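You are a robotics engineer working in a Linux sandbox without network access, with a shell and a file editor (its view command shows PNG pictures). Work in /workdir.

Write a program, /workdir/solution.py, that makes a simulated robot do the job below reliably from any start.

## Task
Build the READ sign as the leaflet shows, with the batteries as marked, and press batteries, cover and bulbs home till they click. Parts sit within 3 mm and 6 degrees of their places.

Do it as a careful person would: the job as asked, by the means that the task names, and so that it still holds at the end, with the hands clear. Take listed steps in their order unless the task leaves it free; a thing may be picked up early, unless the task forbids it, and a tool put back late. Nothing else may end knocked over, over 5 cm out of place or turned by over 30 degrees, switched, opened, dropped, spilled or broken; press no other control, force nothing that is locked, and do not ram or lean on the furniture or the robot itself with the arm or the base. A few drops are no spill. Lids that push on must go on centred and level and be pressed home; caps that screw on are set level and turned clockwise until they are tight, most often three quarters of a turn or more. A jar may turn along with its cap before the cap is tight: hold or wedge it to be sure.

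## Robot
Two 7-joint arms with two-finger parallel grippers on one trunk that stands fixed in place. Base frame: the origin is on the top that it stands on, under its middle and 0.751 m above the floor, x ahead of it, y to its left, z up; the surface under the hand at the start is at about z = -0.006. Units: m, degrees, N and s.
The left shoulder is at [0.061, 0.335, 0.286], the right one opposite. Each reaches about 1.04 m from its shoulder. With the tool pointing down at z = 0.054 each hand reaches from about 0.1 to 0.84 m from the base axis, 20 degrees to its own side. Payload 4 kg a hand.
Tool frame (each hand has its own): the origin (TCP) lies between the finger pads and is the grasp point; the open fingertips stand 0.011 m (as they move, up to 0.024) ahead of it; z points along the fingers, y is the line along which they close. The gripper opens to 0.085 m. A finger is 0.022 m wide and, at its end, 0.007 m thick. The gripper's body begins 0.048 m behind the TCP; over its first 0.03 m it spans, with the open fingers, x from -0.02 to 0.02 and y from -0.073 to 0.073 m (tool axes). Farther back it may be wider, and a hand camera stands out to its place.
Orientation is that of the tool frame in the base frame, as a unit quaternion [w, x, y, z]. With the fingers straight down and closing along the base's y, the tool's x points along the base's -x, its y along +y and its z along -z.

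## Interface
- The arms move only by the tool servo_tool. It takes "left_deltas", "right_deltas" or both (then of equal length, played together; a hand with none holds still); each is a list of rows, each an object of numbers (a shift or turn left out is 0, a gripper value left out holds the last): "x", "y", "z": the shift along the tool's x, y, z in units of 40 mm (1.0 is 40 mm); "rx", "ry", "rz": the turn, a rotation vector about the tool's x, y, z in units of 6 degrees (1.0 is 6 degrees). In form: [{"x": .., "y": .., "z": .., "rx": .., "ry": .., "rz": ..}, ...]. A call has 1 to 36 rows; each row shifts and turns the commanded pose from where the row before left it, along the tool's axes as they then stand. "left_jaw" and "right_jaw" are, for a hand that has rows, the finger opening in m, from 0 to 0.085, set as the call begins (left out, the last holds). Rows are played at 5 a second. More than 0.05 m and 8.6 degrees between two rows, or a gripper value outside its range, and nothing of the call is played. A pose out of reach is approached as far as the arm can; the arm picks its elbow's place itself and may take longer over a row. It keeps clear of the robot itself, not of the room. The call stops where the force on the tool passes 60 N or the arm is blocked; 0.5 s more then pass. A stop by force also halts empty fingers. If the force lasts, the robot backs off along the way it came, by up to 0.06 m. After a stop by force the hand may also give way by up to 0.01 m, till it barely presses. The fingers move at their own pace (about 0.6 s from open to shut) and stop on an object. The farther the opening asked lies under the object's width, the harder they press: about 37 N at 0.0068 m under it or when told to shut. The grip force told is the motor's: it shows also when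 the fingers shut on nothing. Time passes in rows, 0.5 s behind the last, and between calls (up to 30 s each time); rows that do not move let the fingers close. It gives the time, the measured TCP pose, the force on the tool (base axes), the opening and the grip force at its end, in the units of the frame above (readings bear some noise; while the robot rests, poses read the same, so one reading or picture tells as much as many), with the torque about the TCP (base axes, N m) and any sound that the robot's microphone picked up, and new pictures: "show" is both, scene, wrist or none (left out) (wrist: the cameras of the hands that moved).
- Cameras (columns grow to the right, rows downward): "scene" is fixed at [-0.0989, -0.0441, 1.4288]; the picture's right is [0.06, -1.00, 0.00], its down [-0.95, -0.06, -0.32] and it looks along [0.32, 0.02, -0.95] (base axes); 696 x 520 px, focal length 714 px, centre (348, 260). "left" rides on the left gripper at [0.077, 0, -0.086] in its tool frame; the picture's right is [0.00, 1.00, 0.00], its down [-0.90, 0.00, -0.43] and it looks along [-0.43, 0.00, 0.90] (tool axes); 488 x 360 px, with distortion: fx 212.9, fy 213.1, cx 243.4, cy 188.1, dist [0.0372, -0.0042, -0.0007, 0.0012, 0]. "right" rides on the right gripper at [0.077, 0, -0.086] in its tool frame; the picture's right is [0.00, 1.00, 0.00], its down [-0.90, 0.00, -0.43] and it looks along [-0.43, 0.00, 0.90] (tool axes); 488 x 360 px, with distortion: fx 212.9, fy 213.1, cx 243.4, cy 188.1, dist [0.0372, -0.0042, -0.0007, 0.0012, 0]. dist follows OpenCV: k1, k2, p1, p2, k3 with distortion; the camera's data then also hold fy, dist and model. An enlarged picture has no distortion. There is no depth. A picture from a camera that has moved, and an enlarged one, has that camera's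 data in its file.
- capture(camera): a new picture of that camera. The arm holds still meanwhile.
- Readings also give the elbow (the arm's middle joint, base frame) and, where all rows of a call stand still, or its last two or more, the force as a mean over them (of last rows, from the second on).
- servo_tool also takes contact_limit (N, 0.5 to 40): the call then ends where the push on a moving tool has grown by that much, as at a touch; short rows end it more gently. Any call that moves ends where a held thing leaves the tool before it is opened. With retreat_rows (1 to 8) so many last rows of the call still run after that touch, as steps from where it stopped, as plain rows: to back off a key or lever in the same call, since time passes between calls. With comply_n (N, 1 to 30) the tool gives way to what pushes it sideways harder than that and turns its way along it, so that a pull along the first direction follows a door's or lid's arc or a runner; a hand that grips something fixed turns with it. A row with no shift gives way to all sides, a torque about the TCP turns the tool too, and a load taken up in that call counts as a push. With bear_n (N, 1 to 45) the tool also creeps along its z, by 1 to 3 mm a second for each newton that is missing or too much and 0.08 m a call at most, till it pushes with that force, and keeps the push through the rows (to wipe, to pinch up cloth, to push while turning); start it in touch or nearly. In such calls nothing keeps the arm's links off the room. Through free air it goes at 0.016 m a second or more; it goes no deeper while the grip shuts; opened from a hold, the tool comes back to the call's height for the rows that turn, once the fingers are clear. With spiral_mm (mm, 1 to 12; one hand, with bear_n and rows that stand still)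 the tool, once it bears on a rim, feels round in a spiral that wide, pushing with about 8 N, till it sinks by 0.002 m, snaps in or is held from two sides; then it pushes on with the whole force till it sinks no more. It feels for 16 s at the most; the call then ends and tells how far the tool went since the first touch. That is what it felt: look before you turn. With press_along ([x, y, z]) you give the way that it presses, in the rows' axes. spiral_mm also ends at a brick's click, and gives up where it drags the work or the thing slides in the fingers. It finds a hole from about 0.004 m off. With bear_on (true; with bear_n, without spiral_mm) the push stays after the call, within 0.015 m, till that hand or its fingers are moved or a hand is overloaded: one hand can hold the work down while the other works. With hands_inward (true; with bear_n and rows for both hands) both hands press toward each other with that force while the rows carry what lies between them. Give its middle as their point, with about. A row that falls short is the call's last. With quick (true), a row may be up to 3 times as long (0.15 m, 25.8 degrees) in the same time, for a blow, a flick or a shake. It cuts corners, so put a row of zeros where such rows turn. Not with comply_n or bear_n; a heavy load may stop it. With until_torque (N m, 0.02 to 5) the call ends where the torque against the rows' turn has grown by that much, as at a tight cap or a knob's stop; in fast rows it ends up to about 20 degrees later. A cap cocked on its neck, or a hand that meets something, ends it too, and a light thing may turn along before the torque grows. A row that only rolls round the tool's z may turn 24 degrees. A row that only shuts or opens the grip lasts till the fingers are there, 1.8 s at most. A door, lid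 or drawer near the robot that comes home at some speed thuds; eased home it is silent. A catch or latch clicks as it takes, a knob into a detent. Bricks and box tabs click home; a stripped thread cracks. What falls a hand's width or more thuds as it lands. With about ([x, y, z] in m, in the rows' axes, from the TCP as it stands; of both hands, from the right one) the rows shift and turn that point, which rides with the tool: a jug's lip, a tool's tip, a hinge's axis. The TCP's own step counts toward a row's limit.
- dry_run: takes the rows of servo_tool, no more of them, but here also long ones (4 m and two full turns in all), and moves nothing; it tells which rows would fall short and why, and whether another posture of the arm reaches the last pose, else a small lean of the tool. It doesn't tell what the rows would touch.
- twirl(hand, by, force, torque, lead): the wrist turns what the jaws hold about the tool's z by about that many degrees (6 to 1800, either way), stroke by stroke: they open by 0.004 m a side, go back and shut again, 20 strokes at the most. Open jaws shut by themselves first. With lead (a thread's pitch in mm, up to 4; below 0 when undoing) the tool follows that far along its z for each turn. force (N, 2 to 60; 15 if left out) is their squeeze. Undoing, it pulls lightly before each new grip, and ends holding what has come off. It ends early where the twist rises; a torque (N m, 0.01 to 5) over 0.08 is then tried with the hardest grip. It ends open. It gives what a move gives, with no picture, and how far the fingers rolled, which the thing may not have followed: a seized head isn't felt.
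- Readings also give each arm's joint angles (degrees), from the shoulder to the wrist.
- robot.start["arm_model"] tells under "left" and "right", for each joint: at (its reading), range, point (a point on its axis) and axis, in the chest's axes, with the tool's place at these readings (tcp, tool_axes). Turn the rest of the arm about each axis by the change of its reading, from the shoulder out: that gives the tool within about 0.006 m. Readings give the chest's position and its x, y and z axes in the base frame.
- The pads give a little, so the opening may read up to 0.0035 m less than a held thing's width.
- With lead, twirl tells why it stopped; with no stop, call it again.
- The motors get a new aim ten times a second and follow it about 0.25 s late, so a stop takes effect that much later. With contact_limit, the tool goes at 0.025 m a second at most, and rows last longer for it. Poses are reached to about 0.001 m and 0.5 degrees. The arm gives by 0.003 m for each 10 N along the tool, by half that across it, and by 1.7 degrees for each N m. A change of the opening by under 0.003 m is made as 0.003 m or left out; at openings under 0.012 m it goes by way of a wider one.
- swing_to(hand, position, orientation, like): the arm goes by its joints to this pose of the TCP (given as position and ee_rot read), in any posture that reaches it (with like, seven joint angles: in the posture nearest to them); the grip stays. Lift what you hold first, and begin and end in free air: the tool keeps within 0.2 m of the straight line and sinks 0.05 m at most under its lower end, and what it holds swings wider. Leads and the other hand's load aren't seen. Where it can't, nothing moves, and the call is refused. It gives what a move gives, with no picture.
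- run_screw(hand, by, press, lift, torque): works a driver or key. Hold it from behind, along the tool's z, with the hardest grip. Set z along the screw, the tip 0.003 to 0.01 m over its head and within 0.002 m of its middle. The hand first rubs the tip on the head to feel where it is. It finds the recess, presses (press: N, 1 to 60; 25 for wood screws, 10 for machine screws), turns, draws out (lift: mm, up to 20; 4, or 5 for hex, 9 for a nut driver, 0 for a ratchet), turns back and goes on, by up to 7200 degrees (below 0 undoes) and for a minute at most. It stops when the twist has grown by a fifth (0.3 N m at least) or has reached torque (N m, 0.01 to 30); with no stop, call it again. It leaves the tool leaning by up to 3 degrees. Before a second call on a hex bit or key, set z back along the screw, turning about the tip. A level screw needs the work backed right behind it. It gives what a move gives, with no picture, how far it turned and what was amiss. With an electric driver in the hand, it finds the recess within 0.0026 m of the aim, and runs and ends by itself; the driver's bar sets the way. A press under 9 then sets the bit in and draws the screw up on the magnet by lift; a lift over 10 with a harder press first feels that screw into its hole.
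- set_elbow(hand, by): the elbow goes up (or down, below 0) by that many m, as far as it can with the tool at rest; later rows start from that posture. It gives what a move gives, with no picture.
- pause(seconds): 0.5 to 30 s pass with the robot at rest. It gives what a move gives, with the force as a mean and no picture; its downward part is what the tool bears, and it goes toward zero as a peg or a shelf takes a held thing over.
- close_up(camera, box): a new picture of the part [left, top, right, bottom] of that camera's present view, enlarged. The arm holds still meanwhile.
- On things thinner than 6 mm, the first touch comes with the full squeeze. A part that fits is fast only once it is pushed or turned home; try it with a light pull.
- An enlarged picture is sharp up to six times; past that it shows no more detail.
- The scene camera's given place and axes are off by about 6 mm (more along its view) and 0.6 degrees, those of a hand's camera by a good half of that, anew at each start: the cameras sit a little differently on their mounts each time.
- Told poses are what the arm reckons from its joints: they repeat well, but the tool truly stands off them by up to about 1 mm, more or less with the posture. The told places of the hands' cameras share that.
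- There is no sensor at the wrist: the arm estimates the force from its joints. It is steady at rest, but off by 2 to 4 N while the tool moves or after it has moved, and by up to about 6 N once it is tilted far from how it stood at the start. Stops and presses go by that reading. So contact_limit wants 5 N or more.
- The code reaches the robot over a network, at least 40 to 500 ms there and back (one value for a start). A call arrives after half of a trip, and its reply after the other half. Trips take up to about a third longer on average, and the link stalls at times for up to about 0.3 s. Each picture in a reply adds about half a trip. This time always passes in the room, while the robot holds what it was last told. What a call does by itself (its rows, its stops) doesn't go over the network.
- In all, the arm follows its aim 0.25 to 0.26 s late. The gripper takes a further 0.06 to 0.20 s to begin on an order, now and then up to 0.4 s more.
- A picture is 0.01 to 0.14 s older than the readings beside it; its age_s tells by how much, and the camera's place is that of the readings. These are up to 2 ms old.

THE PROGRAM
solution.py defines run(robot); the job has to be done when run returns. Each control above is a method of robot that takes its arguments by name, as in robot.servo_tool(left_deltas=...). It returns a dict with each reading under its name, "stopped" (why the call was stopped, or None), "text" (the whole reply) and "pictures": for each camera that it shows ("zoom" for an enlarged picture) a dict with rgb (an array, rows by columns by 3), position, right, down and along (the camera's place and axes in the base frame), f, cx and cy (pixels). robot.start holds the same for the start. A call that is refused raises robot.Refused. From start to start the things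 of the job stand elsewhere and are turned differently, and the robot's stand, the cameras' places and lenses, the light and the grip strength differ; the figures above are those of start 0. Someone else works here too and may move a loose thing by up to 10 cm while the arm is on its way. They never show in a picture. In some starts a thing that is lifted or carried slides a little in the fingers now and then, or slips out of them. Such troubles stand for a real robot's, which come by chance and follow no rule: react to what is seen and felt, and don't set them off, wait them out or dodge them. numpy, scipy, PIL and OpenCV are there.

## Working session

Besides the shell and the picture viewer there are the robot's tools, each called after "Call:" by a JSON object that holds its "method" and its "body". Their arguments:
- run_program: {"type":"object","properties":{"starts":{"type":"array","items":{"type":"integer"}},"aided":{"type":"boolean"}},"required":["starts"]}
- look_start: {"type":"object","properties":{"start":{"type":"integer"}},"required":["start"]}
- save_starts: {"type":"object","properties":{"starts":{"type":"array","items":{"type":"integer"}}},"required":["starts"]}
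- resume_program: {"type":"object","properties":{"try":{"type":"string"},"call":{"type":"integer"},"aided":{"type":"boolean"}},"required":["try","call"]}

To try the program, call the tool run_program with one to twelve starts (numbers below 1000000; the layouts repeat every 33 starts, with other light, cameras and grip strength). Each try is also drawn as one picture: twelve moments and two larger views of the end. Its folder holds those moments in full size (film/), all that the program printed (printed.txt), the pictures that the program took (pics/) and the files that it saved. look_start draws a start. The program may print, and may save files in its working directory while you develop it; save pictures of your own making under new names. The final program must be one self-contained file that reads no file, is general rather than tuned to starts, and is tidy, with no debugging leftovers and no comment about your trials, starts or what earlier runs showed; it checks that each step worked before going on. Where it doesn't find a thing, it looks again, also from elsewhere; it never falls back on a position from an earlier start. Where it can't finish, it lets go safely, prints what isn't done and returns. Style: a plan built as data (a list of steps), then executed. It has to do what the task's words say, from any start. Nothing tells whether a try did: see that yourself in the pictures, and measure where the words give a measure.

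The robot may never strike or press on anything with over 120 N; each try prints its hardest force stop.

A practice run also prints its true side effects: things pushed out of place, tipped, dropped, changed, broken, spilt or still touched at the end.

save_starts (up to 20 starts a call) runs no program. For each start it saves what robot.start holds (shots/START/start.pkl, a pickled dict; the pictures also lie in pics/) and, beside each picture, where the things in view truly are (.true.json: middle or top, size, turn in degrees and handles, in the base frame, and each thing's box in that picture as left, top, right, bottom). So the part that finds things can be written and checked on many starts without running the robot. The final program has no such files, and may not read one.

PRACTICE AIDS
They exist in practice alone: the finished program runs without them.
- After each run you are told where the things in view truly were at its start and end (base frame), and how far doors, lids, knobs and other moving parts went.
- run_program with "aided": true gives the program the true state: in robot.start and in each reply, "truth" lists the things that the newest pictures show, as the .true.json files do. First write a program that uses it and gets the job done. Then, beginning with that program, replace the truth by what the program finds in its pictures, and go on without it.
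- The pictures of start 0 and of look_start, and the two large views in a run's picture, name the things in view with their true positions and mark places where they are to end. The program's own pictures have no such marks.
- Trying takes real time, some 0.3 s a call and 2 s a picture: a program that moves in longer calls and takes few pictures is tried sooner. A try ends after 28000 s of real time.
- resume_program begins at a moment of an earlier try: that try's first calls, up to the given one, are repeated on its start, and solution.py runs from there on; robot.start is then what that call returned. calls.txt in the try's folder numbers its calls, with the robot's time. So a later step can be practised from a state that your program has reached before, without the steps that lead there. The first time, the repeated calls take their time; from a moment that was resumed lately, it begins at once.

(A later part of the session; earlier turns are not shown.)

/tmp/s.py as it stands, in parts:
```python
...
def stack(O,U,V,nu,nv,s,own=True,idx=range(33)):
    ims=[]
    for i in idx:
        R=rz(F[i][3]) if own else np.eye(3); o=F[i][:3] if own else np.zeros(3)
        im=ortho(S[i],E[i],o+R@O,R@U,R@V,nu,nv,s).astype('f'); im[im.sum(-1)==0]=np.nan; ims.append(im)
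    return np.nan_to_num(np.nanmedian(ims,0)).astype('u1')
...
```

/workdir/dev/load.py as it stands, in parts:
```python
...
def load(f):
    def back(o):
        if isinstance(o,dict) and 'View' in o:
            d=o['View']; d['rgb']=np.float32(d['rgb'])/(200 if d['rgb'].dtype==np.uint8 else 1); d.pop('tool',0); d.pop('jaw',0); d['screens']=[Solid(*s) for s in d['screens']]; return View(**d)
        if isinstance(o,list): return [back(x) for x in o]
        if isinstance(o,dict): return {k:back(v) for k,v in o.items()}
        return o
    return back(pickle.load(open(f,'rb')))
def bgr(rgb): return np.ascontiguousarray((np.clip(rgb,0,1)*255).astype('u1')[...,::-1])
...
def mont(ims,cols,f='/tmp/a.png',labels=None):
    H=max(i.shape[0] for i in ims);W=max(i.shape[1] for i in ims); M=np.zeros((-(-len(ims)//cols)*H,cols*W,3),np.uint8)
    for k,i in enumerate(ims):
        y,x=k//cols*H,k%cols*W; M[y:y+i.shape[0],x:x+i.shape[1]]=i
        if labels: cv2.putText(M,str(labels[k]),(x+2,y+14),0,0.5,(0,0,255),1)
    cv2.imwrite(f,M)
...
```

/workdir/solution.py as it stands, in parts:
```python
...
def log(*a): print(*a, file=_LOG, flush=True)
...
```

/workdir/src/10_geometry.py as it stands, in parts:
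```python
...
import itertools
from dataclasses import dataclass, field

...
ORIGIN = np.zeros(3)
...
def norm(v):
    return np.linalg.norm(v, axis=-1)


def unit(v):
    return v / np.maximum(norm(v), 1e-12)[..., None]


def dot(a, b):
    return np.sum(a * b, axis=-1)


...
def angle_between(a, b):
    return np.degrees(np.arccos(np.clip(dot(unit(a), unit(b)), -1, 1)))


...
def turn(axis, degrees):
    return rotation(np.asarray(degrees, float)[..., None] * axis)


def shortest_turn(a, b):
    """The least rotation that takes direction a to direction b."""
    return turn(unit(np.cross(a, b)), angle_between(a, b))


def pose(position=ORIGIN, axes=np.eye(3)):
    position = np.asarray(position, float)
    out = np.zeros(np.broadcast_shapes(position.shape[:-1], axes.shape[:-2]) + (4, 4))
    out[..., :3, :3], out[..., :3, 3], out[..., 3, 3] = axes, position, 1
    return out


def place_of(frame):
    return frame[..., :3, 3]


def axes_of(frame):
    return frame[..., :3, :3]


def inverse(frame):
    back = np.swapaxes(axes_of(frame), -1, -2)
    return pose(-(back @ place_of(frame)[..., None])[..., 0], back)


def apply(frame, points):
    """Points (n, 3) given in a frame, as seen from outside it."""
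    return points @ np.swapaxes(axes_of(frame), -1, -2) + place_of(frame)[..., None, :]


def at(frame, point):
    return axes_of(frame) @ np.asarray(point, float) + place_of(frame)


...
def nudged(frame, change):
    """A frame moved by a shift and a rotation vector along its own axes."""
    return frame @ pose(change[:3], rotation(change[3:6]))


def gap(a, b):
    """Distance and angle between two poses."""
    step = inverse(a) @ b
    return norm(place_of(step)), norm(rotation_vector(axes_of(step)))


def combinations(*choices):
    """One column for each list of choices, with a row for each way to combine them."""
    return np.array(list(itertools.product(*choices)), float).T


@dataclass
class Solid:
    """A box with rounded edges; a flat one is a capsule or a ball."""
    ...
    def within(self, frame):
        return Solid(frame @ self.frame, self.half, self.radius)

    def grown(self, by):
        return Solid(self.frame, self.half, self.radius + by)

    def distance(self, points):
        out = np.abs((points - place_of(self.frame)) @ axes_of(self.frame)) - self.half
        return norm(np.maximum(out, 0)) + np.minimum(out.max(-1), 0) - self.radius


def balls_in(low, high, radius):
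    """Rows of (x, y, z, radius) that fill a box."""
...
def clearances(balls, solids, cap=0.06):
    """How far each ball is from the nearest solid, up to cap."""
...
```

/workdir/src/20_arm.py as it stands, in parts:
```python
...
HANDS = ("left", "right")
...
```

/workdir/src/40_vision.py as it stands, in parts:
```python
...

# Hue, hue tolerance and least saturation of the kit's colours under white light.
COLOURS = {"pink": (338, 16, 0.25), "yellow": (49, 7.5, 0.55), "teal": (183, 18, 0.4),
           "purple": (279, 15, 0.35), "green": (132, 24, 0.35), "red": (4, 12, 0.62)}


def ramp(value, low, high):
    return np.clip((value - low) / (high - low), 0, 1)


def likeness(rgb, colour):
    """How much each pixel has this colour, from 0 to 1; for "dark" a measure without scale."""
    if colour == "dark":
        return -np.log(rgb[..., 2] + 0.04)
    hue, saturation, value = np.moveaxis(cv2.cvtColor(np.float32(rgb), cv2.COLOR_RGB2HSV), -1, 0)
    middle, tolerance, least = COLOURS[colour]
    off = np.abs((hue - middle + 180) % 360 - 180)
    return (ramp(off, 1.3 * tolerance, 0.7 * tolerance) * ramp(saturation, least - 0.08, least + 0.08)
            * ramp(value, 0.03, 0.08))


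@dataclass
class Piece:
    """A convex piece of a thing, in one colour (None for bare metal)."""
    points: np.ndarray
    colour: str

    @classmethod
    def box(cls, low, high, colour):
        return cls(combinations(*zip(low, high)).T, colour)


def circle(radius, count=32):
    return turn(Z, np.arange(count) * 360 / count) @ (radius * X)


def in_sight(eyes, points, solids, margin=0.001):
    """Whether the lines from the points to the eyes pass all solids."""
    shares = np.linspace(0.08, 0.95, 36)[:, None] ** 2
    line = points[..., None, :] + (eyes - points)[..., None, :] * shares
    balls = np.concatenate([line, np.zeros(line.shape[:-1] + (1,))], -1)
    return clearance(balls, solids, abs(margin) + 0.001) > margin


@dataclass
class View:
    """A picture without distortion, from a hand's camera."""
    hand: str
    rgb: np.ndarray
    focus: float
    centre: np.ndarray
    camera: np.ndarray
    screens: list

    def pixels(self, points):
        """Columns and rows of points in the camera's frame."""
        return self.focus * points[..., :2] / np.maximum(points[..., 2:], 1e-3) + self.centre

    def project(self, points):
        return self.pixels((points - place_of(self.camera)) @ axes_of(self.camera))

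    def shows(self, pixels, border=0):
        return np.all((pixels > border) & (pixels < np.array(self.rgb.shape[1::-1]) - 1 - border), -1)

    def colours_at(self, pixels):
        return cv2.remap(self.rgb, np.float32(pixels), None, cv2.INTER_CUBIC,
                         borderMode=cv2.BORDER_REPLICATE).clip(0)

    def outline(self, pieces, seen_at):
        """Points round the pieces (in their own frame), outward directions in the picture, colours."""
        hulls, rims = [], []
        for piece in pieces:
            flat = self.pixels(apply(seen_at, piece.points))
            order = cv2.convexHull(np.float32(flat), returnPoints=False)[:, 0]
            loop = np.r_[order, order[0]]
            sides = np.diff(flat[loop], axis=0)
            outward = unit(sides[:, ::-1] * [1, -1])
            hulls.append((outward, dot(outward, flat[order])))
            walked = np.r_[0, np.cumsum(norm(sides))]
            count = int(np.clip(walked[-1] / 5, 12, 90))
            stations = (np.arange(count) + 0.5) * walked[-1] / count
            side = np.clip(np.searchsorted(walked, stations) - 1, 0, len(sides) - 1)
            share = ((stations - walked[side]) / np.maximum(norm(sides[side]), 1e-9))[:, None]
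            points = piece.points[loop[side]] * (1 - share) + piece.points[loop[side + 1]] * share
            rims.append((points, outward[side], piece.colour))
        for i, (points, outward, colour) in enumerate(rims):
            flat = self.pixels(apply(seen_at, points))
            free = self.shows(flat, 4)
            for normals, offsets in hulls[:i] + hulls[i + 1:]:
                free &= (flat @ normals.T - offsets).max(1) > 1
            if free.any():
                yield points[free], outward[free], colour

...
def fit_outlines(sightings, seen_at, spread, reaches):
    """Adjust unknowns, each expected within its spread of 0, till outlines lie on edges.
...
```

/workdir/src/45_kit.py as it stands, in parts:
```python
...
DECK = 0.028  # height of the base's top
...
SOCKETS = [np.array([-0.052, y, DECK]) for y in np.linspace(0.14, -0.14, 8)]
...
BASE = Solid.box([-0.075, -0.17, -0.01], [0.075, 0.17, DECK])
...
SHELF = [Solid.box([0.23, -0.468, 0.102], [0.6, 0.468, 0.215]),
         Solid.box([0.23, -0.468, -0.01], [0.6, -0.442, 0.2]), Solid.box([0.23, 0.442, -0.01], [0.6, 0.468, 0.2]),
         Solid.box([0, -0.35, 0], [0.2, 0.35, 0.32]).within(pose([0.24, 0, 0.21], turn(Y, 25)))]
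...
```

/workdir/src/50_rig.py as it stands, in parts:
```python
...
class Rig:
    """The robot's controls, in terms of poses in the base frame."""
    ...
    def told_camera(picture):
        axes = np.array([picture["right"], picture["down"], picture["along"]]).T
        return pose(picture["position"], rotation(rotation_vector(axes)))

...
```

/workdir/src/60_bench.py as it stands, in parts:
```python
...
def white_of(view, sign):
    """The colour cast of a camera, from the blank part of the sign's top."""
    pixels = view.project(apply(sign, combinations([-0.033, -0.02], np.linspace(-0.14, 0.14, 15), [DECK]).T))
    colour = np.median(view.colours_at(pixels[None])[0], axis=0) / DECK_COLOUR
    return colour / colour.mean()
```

View /tmp/a.png

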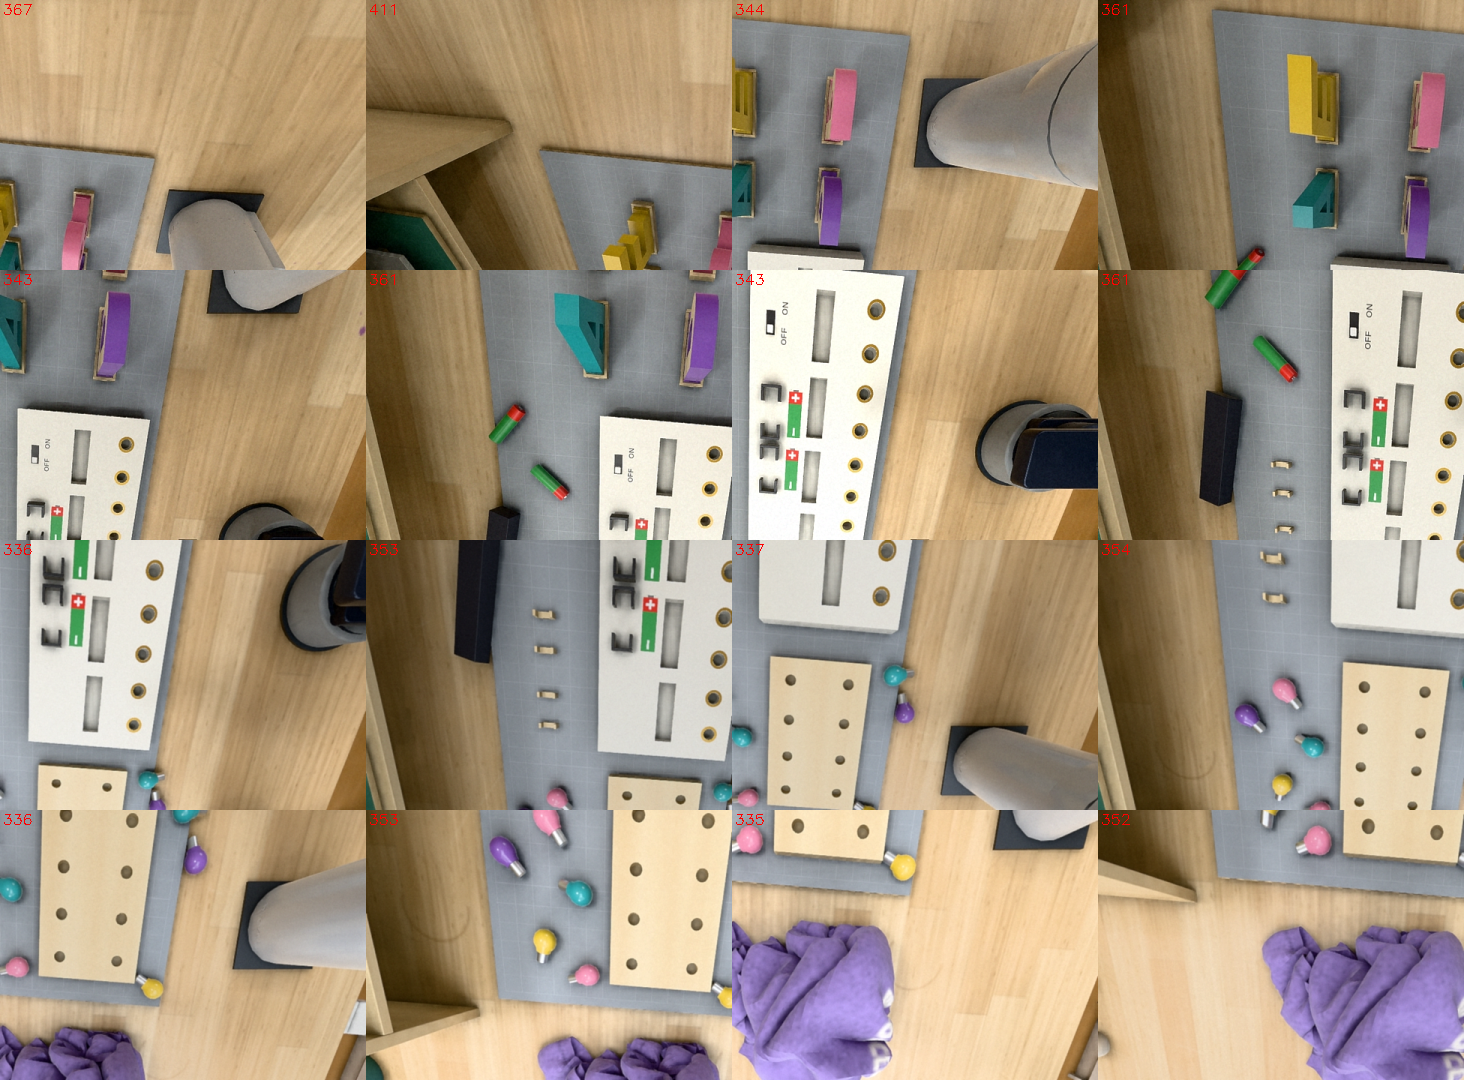

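```bash
cd /workdir && cat > /tmp/col.py <<'E'
exec(open('dev/load.py').read())
import collections
A=pickle.load(open('dev/allt.pkl','rb'));F=pickle.load(open('dev/frames.pkl','rb'))
# colour cast over all starts
W=[]
for k in range(33):
    s=pickle.load(open(f'shots/{k}/start.pkl','rb')); sign=pose(F[k][:3],turn(Z,F[k][3]))
    for h in HANDS:
        p=s['pictures'][h]; v=View(h,np.float32(p['rgb']/255),p['f'],np.array([p['cx'],p['cy']]),Rig.told_camera(p),[])
        px=v.project(apply(sign, combinations([-0.028], np.linspace(-0.14, 0.14, 15), [DECK]).T)); ok=v.shows(px,5)&(px[:,1]<200)
        if ok.sum()>4: W.append(np.median(v.colours_at(px[ok][None])[0],0))
W=np.array(W); print(len(W),'deck level',np.percentile(W.mean(1),[0,10,50,90,100]),'r/g',np.percentile(W[:,0]/W[:,1],[0,10,50,90,100]),'b/g',np.percentile(W[:,2]/W[:,1],[0,10,50,90,100]))
S=collections.defaultdict(list)
for k in (0,6,8,10,12,25):
    D=load(f'runs/013_start{k}/data.pkl'); sign=D['sign']
    wh={h:np.median([white_of(v,sign) for v in D['cal'] if v.hand==h],0) for h in HANDS}; print(k,wh)
    for v in D['survey']:
        hsv=cv2.cvtColor(np.float32(v.rgb/wh[v.hand]),cv2.COLOR_RGB2HSV)
        def samp(n,P,r=2):
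            u=v.project(np.array(P))
            if v.shows(u,8) and in_sight(place_of(v.camera),np.array(P)[None],v.screens+[s.within(sign) for s in SHELF+[BASE]])[0]:
                x,y=np.int32(u+.5); S[n].append(hsv[y-r:y+r+1,x-r:x+r+1].reshape(-1,3))
        for t in A[k]:
            c=np.array(t['centre'])
            if 'letter' in t['name'] and 'sign' not in t['name']: samp(t['name'],c+[0,0,.04],3)
            elif 'bulb' in t['name']: samp(t['name'],c,2)
            elif 'cover' in t['name']: samp('cover',c,4)
            elif 'battery' in t['name']: d=turn(Z,t['yaw'])@X; samp('green',c-.008*d,3); samp('red',c+.019*d,2)
        for y in np.linspace(-.4,.4,9):
            for n,P in (('mat',[.18,y,0]),('table',[-.13,y,-.007]),('under',[.25,y,-.007])): samp(n,at(sign,P))
        samp('rack',at(sign,[0,.3,.013]));samp('cloth',at(sign,[0.03,.55,.05]),6); samp('ring',at(sign,SOCKETS[3]+[.0077,0,0.002]),0)
for n,x in S.items():
    x=np.vstack(x); 
    if n=='red': x[:,0]=(x[:,0]+180)%360-180
    print('%-14s'%n,*[np.percentile(x[:,i],[2,15,50,85,98]).round(0 if i==0 else 2) for i in range(3)])
E
python3 /tmp/col.py
```

```text
22 deck level [0.81 0.83 0.91 1.   1.  ] r/g [0.96 0.98 1.01 1.04 1.04] b/g [0.93 0.94 0.96 1.   1.  ]
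0 {'left': array([1.  , 1.  , 0.99]), 'right': array([1.03, 1.  , 0.98])}
6 {'left': array([0.98, 1.  , 1.02]), 'right': array([0.95, 0.99, 1.06])}
8 {'left': array([0.99, 1.  , 1.01]), 'right': array([0.98, 1.01, 1.01])}
10 {'left': array([0.97, 1.  , 1.03]), 'right': array([0.98, 1.  , 1.02])}
12 {'left': array([0.99, 1.  , 1.01]), 'right': array([1.01, 1.  , 0.99])}
25 {'left': array([0.98, 1.01, 1.01]), 'right': array([0.99, 1.  , 1.  ])}
table          [32. 34. 35. 36. 38.] [0.32 0.34 0.37 0.4  0.44] [0.63 0.71 0.8  0.89 0.99]
mat            [  4. 186. 202. 211. 240.] [0.01 0.05 0.07 0.09 0.15] [0.23 0.44 0.53 0.65 0.76]
under          [34. 35. 37. 38. 39.] [0.35 0.37 0.39 0.42 0.44] [0.48 0.55 0.62 0.69 0.8 ]
purple letter  [268. 269. 271. 274. 276.] [0.52 0.54 0.56 0.58 0.59] [0.51 0.54 0.6  0.64 0.68]
pink letter    [339. 339. 340. 342. 345.] [0.37 0.42 0.45 0.46 0.47] [0.7  0.74 0.86 0.92 1.01]
green          [126. 129. 132. 133. 135.] [0.37 0.45 0.58 0.68 0.73] [0.38 0.46 0.55 0.66 0.79]
red            [1. 2. 4. 6. 9.] [0.56 0.64 0.79 0.92 0.98] [0.54 0.69 0.79 0.9  0.99]
teal letter    [178. 180. 182. 183. 184.] [0.43 0.46 0.58 0.72 0.74] [0.52 0.56 0.61 0.7  0.72]
yellow letter  [44. 45. 47. 48. 48.] [0.51 0.52 0.75 0.77 0.78] [0.8  0.81 0.87 0.93 1.  ]
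cover          [198. 220. 237. 264. 292.] [0.03 0.06 0.11 0.18 0.24] [0.1  0.12 0.19 0.33 0.36]
ring           [37. 40. 42. 43. 49.] [0.4  0.51 0.58 0.72 0.79] [0.55 0.58 0.76 0.95 1.  ]
pink bulb      [333. 339. 341. 342. 343.] [0.24 0.32 0.37 0.4  0.42] [0.8  0.86 0.93 1.   1.02]
yellow bulb    [45. 47. 48. 49. 55.] [0.39 0.52 0.67 0.75 0.78] [0.77 0.86 0.94 1.01 1.02]
rack           [37. 38. 39. 49. 57.] [0.17 0.22 0.26 0.29 0.3 ] [0.87 0.88 0.97 1.01 1.02]
teal bulb      [175. 181. 182. 183. 184.] [0.4  0.54 0.66 0.72 0.75] [0.54 0.6  0.7  0.8  0.93]
purple bulb    [265. 268. 270. 272. 273.] [0.27 0.37 0.47 0.49 0.52] [0.52 0.63 0.74 0.85 0.98]
cloth          [258. 259. 260. 262. 263.] [0.33 0.35 0.37 0.48 0.57] [0.31 0.41 0.65 0.76 0.85]
```

```bash
cd /workdir && cat > /tmp/col2.py <<'E'
exec(open('dev/load.py').read())
A=pickle.load(open('dev/allt.pkl','rb'))
ims=[];lab=[]
for k in (0,6,8,10,12,25):
    D=load(f'runs/013_start{k}/data.pkl'); sign=D['sign']
    c=np.array([t['centre'] for t in A[k] if 'cover' in t['name']][0])
    L=[]
    for v in D['survey']+D['cal']:
        u=v.project(c)
        if v.shows(u,25):
            x,y=np.int32(u); val=np.median(v.rgb[y-3:y+4,x-3:x+4].max(-1)); r=int(0.09*v.focus/norm(c-place_of(v.camera)))
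            L.append((val,cv2.resize(cv2.getRectSubPix(bgr(v.rgb),(2*r,2*r),(float(x),float(y))),(180,180))))
    L.sort(key=lambda a:a[0])
    for i in np.linspace(0,len(L)-1,4).astype(int): ims.append(L[i][1]); lab.append('%d %.2f'%(k,L[i][0]))
mont(ims,8,labels=lab)
E
python3 /tmp/col2.py
```

```text
(no output)
```

View /tmp/a.png

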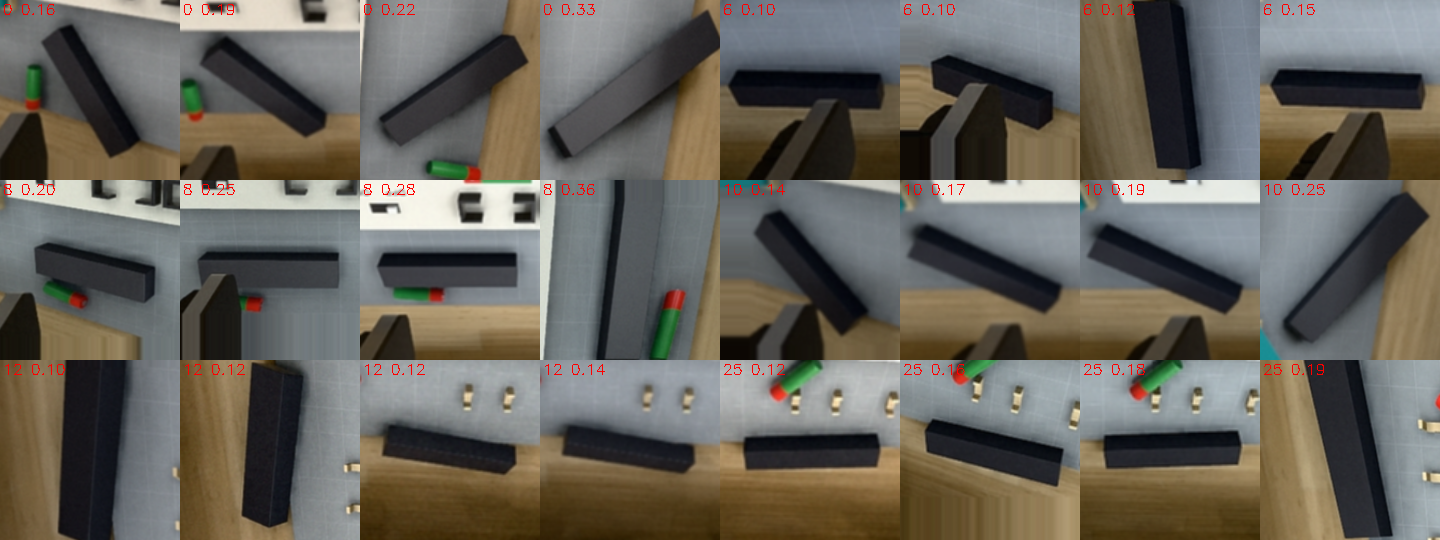

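```bash
cd /workdir && python3 - <<'E'
s=open('src/10_geometry.py').read()
s=s.replace("from dataclasses import dataclass, field","from dataclasses import dataclass, field, replace")
s=s.replace("return Solid(frame @ self.frame, self.half, self.radius)","return replace(self, frame=frame @ self.frame)")
s=s.replace("return Solid(self.frame, self.half, self.radius + by)","return replace(self, radius=self.radius + by)")
s=s.replace('''    def distance(self, points):
        out = np.abs((points - place_of(self.frame)) @ axes_of(self.frame)) - self.half
        return norm(np.maximum(out, 0)) + np.minimum(out.max(-1), 0) - self.radius
''','''    def beyond_faces(self, local):
        return np.abs(local) - self.half

    def distance(self, points):
        out = self.beyond_faces((points - place_of(self.frame)) @ axes_of(self.frame))
        return norm(np.maximum(out, 0)) + np.minimum(out.max(-1), 0) - self.radius


class Cylinder(Solid):
    """The cylinder along z that fills the box."""

    def beyond_faces(self, local):
        return np.stack([norm(local[..., :2]), np.abs(local[..., 2])], -1) - self.half[1:]
''')
s=s.replace('''@dataclass
class Solid:''','''def circle(radius, count=32):
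    return turn(Z, np.arange(count) * 360 / count) @ (radius * X)


def sphere(radius, count):
    """Points spread evenly over a ball."""
    height = np.linspace(-1, 1, count)[:, None]
    return radius * (height * Z + np.sqrt(1 - height ** 2) * (turn(Z, 137.508 * np.arange(count)) @ X))


@dataclass
class Solid:''')
open('src/10_geometry.py','w').write(s)

s=open('src/40_vision.py').read()
a=s.index('# Hue, hue'); b=s.index('def in_sight')
s=s[:a]+'''# Hue, hue tolerance and least saturation of the kit's colours under white light.
COLOURS = {"pink": (338, 17, 0.22), "yellow": (51, 9.5, 0.46), "teal": (180, 18, 0.33),
           "purple": (276, 19, 0.25), "green": (132, 24, 0.3), "red": (5, 13, 0.55)}


def ramp(value, low, high):
    return np.clip((value - low) / (high - low), 0, 1)


def hue_saturation_value(rgb):
    return np.moveaxis(cv2.cvtColor(np.float32(rgb), cv2.COLOR_RGB2HSV), -1, 0)


def likeness(rgb, colour):
    """How much each pixel has this colour, from 0 to 1; for "dark" a measure without scale."""
    if colour == "dark":
        return -np.log(rgb[..., 2] + 0.04)
    hue, saturation, value = hue_saturation_value(rgb)
    middle, tolerance, least = COLOURS[colour]
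    off = np.abs((hue - middle + 180) % 360 - 180)
    return (ramp(off, 1.25 * tolerance, 0.75 * tolerance) * ramp(saturation, least - 0.06, least + 0.06)
            * ramp(value, 0.03, 0.08))


@dataclass
class Piece:
    """A convex piece of a thing, in one colour (None for bare metal or wood)."""
    points: np.ndarray
    colour: str
    back_only: bool = False

    @classmethod
    def box(cls, low, high, colour):
        return cls(combinations(*zip(low, high)).T, colour)

    @classmethod
    def turned(cls, profile, colour):
        """A round piece, from pairs of radius and z."""
        return cls(np.vstack([circle(radius) + z * Z for radius, z in profile]), colour)


def far_to_near(pieces, seen_at):
    """The pieces that show, in the order of painting. They are listed from +z to -z."""
    if dot(place_of(seen_at), seen_at[:3, 2]) > 0:
        return pieces
    return [piece for piece in pieces[::-1] if not piece.back_only]


def paint(canvas, pixels, value):
    cv2.fillConvexPoly(canvas, cv2.convexHull(np.int32(16 * pixels.clip(-2e3, 2e3))), value, shift=4)


'''+s[b:]
s=s.replace('''    screens: list

''','''    screens: list
    masks: dict = field(default_factory=dict)

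''')
s=s.replace("@dataclass\nclass View","@dataclass(eq=False)\nclass View")
s=s.replace('''    def outline(self, pieces''','''    def rays(self, pixels):
        flat = (pixels - self.centre) / self.focus
        return unit(np.concatenate([flat, np.ones(flat.shape[:-1] + (1,))], -1) @ axes_of(self.camera).T)

    def kernel(self, length):
        """A square of pixels that is about this long on the bench."""
        return np.ones([int(length * self.focus / max(self.camera[2, 3], 0.12)) | 1] * 2, np.uint8)

    def mask(self, colour):
        """How much each pixel has this colour, from 0 to 1."""
        if colour not in self.masks:
            rgb = cv2.GaussianBlur(self.rgb, (0, 0), 0.7)
            if colour == "dark":
                _, saturation, value = hue_saturation_value(rgb)
                around = cv2.morphologyEx(value.copy(), cv2.MORPH_CLOSE, self.kernel(0.07))
                self.masks[colour] = (ramp(value / around.clip(0.15, 0.55), 0.75, 0.55)
                                      * ramp(saturation * value, 0.12, 0.08))
            else:
                self.masks[colour] = likeness(rgb, colour)
        return self.masks[colour]

    def outline(self, pieces''')
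s=s.replace("        for piece in pieces:\n            flat = self.pixels","        for piece in far_to_near(pieces, seen_at):\n            flat = self.pixels")
s=s.replace('''            for normals, offsets in hulls[:i] + hulls[i + 1:]:
                free &= (flat @ normals.T - offsets).max(1) > 1
''','''            for normals, offsets in hulls[:i]:
                free &= ((flat + 2 * outward) @ normals.T - offsets).max(1) > 1
            for normals, offsets in hulls[i + 1:]:
                free &= (flat @ normals.T - offsets).max(1) > 1
''')
open('src/40_vision.py','w').write(s)
E
cat > src/46_parts.py <<'E'
# ---------------------------------------------------------------- the parts

@dataclass
class Pinch:
    """A place where a part can be held between the pads, in the part's frame."""
    centre: np.ndarray
    across: np.ndarray
    width: float
    cost: float = 0.0


@dataclass(eq=False)
class Kind:
    """A kind of part."""
    name: str
    pieces: list  # what it looks like
    solids: list  # what room it takes
    pinches: list
    spins: np.ndarray  # turns about its z that change nothing
    rests: list  # its axes in the ways it can lie, each with how unhandy that way is
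    entry: float  # how deep it goes into its seat
    engaged: float  # this near to home, the seat guides it
    clicks: bool

    def __post_init__(self):
        self.colours = list(dict.fromkeys(piece.colour for piece in self.pieces if piece.colour))
        self.points = np.vstack([piece.points for piece in self.pieces])
        self.radius = norm(self.points).max()
        self.is_round = len(self.spins) > 2
        balls = balls_in(self.points.min(0), self.points.max(0), 0.005)
        self.balls = balls[clearances(balls, self.solids) < -0.004]

    def nearest_alike(self, frame, near):
        """Of the poses that look like this one, the one turned least from another."""
        if self.is_round:
            return pose(place_of(frame), shortest_turn(near[:3, 2], frame[:3, 2]) @ axes_of(near))
        return min(frame @ pose(axes=turn(Z, self.spins)), key=lambda alike: gap(alike, near)[1])


ALL_ROUND = np.arange(0, 360, 15.0)


def battery_kind():
    """Origin in its middle, z toward the plus pole."""
    return Kind("battery",
                [Piece.turned([(0.007, 0.0245), (0.007, 0.0115)], "red"),
                 Piece.turned([(0.007, 0.0115), (0.007, -0.025)], "green")],
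                [Cylinder.box([-0.007, -0.007, -0.025], [0.007, 0.007, 0.025])],
                [Pinch(ORIGIN, Z, 0.05, 1.0)]
                + [Pinch(z * Z, turn(Z, spin) @ Y, 0.014, 60 * abs(z))
                   for z in (0, -0.016, 0.016) for spin in ALL_ROUND[:12]],
                ALL_ROUND, [(turn(Y, 90), 0)], entry=0.011, engaged=0.0105, clicks=True)


def cover_kind():
    """Origin in its middle, y along it, open toward -z."""
    half = np.array([0.0145, 0.0645, 0.01])
    return Kind("cover", [Piece.box(-half, half, "dark")], [Solid.box(-half, half)],
                [Pinch(y * Y, across, 2 * half @ across, cost + 30 * abs(y))
                 for y in (0, -0.022, 0.022, -0.045, 0.045) for across, cost in ((X, 0), (Z, 1))],
                np.array([0, 180]), [(turn(Y, roll), abs(roll) / 9) for roll in (0, 90, -90, 180)],
                entry=0.011, engaged=0.006, clicks=True)


def bulb_kind(colour):
    """Origin in the middle of the globe, z away from the stem."""
    return Kind(f"{colour} bulb",
                [Piece(sphere(0.012, 400), colour),
                 Piece.turned([(0.0077, -0.008), (0.0077, -0.014)], colour),
                 Piece.turned([(0.006, -0.014), (0.006, -0.0248), (0.0048, -0.026)], None)],
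                [Solid(pose(), ORIGIN, 0.012), Cylinder.box([-0.007, -0.007, -0.026], [0.007, 0.007, 0])],
                [Pinch(ORIGIN, turn(Z, spin) @ turn(X, skew) @ Y, 0.024, (skew / 40) ** 2)
                 for skew in (0, -13, 13, -26, 26) for spin in ALL_ROUND[:12]],
                ALL_ROUND, [(turn(Y, 75), 0), (np.eye(3), np.inf)], entry=0.012, engaged=0.007, clicks=True)


def bar(left, right, bottom, top):
    return [(left, bottom), (right, bottom), (right, top), (left, top)]


def bowl(centre, outer, inner):
    """The right half of an oval ring, as convex strokes."""
    arcs = [(turn(Z, np.linspace(start, start + 45, 7)) @ X)[:, :2] for start in (-90, -45, 0, 45)]
    return [centre + np.vstack([arc * outer, arc[[0, -1]] * inner]) for arc in arcs]


def letter_kind(letter, colour, strokes, widest=None):
    """Origin in its middle, x to the right, y up, z out of its face; the back is bare wood.

    Strokes are in mm from the middle of its foot; widest is a height where its flanks are parallel.
    """
    def in_frame(corners):
        return np.c_[np.array(corners) - [0, 47], np.zeros(len(corners))] / 1000

    face, top = 0.009 * Z, np.array([-0.001, 0.035, 0])
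    flats = [in_frame(stroke) for stroke in [bar(-32, 32, 0, 14), *strokes]]
    body = np.vstack(flats[1:])
    left, right = body[:, 0].min(), body[:, 0].max()
    spots = [top, *in_frame([(-22, 10), (22, 10)]), *(flat.mean(0) for flat in flats[1:])]
    pinches = [Pinch(spot, Z, 0.018, 30 * norm(spot - top)) for spot in spots] + [Pinch(-0.037 * Y, X, 0.064, 3)]
    if widest:
        pinches.append(Pinch(in_frame([(500 * (left + right), widest)])[0], X, right - left, 2))
    return Kind(f"letter {letter}",
                [Piece(np.vstack([flat + face, flat - face]), colour) for flat in flats]
                + [Piece(flat - face, None, back_only=True) for flat in flats],
                [Solid.box(flat.min(0) - face, flat.max(0) + face) for flat in (flats[0], body)],
                pinches, np.array([0]),
                [(turn(X, 90), 0), (np.eye(3), 14), (turn(X, 180), 14)]
                + [(turn(X, 90) @ turn(Z, roll), np.inf) for roll in (90, 180, 270)],
                entry=0.014, engaged=0.009, clicks=False)


BATTERY, COVER = battery_kind(), cover_kind()
BULBS = {colour: bulb_kind(colour) for colour in ("pink", "yellow", "teal", "purple")}
LETTERS = {
    "R": letter_kind("R", "pink", [bar(-31, -14, 14, 94), bar(-14, 4, 77.5, 94), bar(-14, 4, 45, 61.5),
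                                   *bowl((4, 69.5), 24.5, 8), [(0, 45), (14.5, 47), (31, 14), (11, 14)]], 69.5),
    "E": letter_kind("E", "yellow", [bar(-29, -14, 14, 94), bar(-14, 26, 77.5, 94), bar(-14, 18.5, 47, 62.5),
                                     bar(-14, 26, 14, 31.5)], 85),
    "A": letter_kind("A", "teal", [[(-32, 14), (-14, 14), (8, 94), (-10, 94)],
                                   [(32, 14), (14, 14), (-8, 94), (10, 94)], bar(-12, 12, 32, 46)]),
    "D": letter_kind("D", "purple", [bar(-30, -13, 14, 94), bar(-13, -6, 77.5, 94), bar(-13, -6, 14, 30.5),
                                     *bowl((-6, 54), (36.5, 40), (20, 23.5))], 54)}


E
cat > src/47_finding.py <<'E'
# ---------------------------------------------------------------- finding parts in pictures

class Patch:
    """The surroundings of a place in one view, small, to try a part's silhouette against."""
    SIZE = 90
    FRINGE = np.ones((13, 13), np.uint8)

    def __init__(self, view, kind, centre, screens):
        self.kind, eye = kind, place_of(view.camera)
        camera = pose(eye, shortest_turn(view.camera[:3, 2], centre - eye) @ axes_of(view.camera))
        self.from_base = inverse(camera)
        half = 1.15 * kind.radius + 0.012
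        self.focus = (self.SIZE - 1) / 2 / half * norm(centre - eye)
        across = np.linspace(-half, half, self.SIZE)
        points = apply(camera, np.stack(np.broadcast_arrays(across, across[:, None], norm(centre - eye)), -1))
        pixels = np.float32(view.project(points))
        self.masks = [cv2.remap(view.mask(colour), pixels, None, cv2.INTER_LINEAR) for colour in kind.colours]
        coarse = points[1::3, 1::3] - eye
        coarse *= np.minimum(1, (centre[2] + 0.004 - eye[2]) / np.minimum(coarse[..., 2:], -1e-6)).clip(0.5)
        clear = in_sight(eye, eye + coarse, screens + view.screens, 0)
        self.seen = np.uint8(view.shows(pixels) & clear.repeat(3, 0).repeat(3, 1))
        self.coloured = np.sum(self.masks, 0) * self.seen

    def overlap(self, frame):
        """The areas that the silhouette and the colours near it have in common, and in all."""
        seen_at, canvas = self.from_base @ frame, np.zeros_like(self.seen)
        for piece in far_to_near(self.kind.pieces, seen_at):
            local = piece.points @ seen_at[:3, :3].T + seen_at[:3, 3]
            paint(canvas, self.focus * local[:, :2] / local[:, 2:] + (self.SIZE - 1) / 2,
                  self.kind.colours.index(piece.colour) + 1 if piece.colour else 0)
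        fringe = (cv2.dilate(canvas, self.FRINGE) > 0) & (canvas == 0)
        canvas *= self.seen
        common = sum(mask[canvas == i + 1].sum() for i, mask in enumerate(self.masks))
        return common, np.count_nonzero(canvas) + self.coloured[fringe].sum()


def match(patches, frame):
    """How well a pose explains the patches, from 0 to 1."""
    common, total = np.sum([patch.overlap(frame) for patch in patches], 0)
    return common / (total + 60)


def climb(patches, frame, steps):
    """The best matching pose nearby, by ever smaller trial steps; and its match."""
    kind, best = patches[0].kind, match(patches, frame)
    moves = np.diag([kind.radius] * 3 + [80] * 3)[:5 if kind.is_round else 6]
    for step in steps:
        for _ in range(6):
            before = best
            for move in np.vstack([moves, -moves]):
                trial = nudged(frame, step * move)
                if (score := match(patches, trial)) > best:
                    frame, best = trial, score
            if best < before + 0.002:
                break
    return frame, best


def search_pose(patches, centre, orientations):
    """The best matching pose near a place, starting from these orientations; and its match."""
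    scores = np.array([match(patches, pose(centre, axes)) for axes in orientations])
    kind, starts = patches[0].kind, []
    for axes in orientations[np.argsort(-scores)]:
        start = pose(centre, axes)
        if all(gap(kind.nearest_alike(start, other), other)[1] > 35 for other in starts):
            starts.append(start)
        if len(starts) == (3 if kind.is_round else 8):
            break
    rough = sorted((climb(patches, start, (0.2, 0.1)) for start in starts), key=lambda found: -found[1])
    return max((climb(patches, frame, (0.05, 0.025)) for frame, _ in rough[:3]), key=lambda found: found[1])


def resting_orientations(kind):
    return np.vstack([turn(Z, ALL_ROUND) @ axes for axes, _ in kind.rests])


def all_orientations(kind):
    spins = turn(Z, np.arange(0, 360 / len(kind.spins), 24))
    return (shortest_turn(Z, sphere(1, 110)[1:])[:, None] @ spins).reshape(-1, 3, 3)


def blob_rays(view, kind, known):
    """Directions in which a view shows a kind's colours, other than on the known (pieces, pose)."""
    mask = np.uint8(sum(view.mask(colour) for colour in kind.colours) > 0.5)
    taken = np.zeros_like(mask)
    for pieces, frame in known:
        for piece in pieces:
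            local = apply(inverse(view.camera) @ frame, piece.points)
            if piece.colour in kind.colours and local[:, 2].min() > 0.02:
                paint(taken, view.pixels(local), 1)
    mask[cv2.dilate(taken, view.kernel(0.003)) > 0] = 0
    mask = cv2.morphologyEx(mask, cv2.MORPH_OPEN, view.kernel(0.006))
    _, _, stats, middles = cv2.connectedComponentsWithStats(mask)
    large = stats[1:, cv2.CC_STAT_AREA] > view.kernel(0.3 * kind.radius).size
    return view.rays(middles[1:][large])


def crossings(views, kind, known):
    """Places where two views agree on a blob of a kind's colours, the surest first."""
    rays = [(place_of(view.camera), ray) for view in views for ray in blob_rays(view, kind, known)]
    found = []
    for (eye, ray), (other_eye, other_ray) in itertools.combinations(rays, 2):
        if norm(eye - other_eye) > 0.03 and angle_between(ray, other_ray) > 8:
            reach = np.linalg.lstsq(np.c_[ray, -other_ray], other_eye - eye, rcond=None)[0]
            a, b = eye + reach[0] * ray, other_eye + reach[1] * other_ray
            if reach.min() > 0.08 and norm(a - b) < 0.3 * kind.radius:
                found.append((norm(a - b), (a + b) / 2))
    return [place for _, place in sorted(found, key=lambda crossing: crossing[0])]


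def fit_part(views, kind, frame, screens, reaches=(0.003, 0.002, 0.001)):
    """A part's exact pose from its outline in these views, and the outline's matching shares."""
    spread = np.array([0.005, 0.005, 0.005, 12, 12, 1e-6 if kind.is_round else 12])
    change, shares = fit_outlines([(view, kind.pieces, screens + view.screens) for view in views],
                                  lambda x: [inverse(view.camera) @ nudged(frame, x) for view in views],
                                  spread, reaches)
    return nudged(frame, change), shares


E
python3 - <<'E'
exec(open('/workdir/dev/load.py').read())
P=load('/workdir/runs/007_start28/parts.pkl')
print(type(P), len(P)); 
x=P[0] if isinstance(P,list) else list(P.items())[0]
print([type(a) for a in x], x[0] if not isinstance(x[0],View) else '')
E
sed -n '/^def run/,$p' runs/007_start28/solution.py
```

```text
<class 'list'> 8
def run(robot):
    robot=Spy(robot); rig=Rig(robot)
    sign=find_sign(rig); print(sign)
    solids=[s.within(sign) for s in FIXTURES+[Solid.box([-0.04,-0.39,0],[0.1,-0.2,0.1])]]
    views=[]
    for hand,side in (('left',1),('right',-1)):
        for toward in ([0,0,1],[-0.55,0.1*side,1],[0.45,0.3*side,1],[0,-0.5*side,1]):
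            P=apply(sign,DECK_CORNERS)
            rig.look(hand,P,np.array(toward),0.27,solids)
            views.append(rig.picture(hand,P))
            if toward[1]==0:
                for jaw in (0.024,0.085):
                    rig.hold(hand,jaw=jaw)
                    views.append(rig.picture(hand,apply(rig.tool(hand),combinations([-0.02,0.02],[-jaw/2-0.012,jaw/2+0.012],[0,0.02]).T)))
    keep('cal',dict(views=views,sign=sign))
    out=[]
    for hand,P,half,toward in (('right',[-0.021,-0.295,0.05],[0.01,0.09,0.05],[-1,0,0.6]),('right',[0.084,-0.295,0.05],[0.01,0.09,0.05],[-1,0,1]),('right',[0.084,-0.295,0.05],[0.01,0.09,0.05],[1,0,1]),('right',[0.03,-0.295,0.05],[0.07,0.09,0.05],[0,1,0.7]),('right',[0.05,0,0.042],[0.02,0.07,0.01],[0,0,1]),('right',[0.05,0,0.042],[0.02,0.07,0.01],[-1,0,0.6]),('left',[0,0.31,0.02],[0.07,0.11,0.0],[0,0,1]),('left',[0,0.31,0.02],[0.07,0.11,0.0],[0,-1,0.7])):
        P=np.array(P)
        try: rig.look(hand,apply(sign,P[None]+([0,0,0.055] if P[1]<-0.2 else 0)),np.array(toward),0.22,solids)
        except Setback as e: print(e); continue
        out.append(rig.picture(hand,apply(sign,Piece.box(P-half,P+half,None).points)))
    keep('parts',out)
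    print('wall',time.time()-robot.t0)Traceback (most recent call last):
  File "<stdin>", line 5, in <module>
TypeError: 'View' object is not iterable
```

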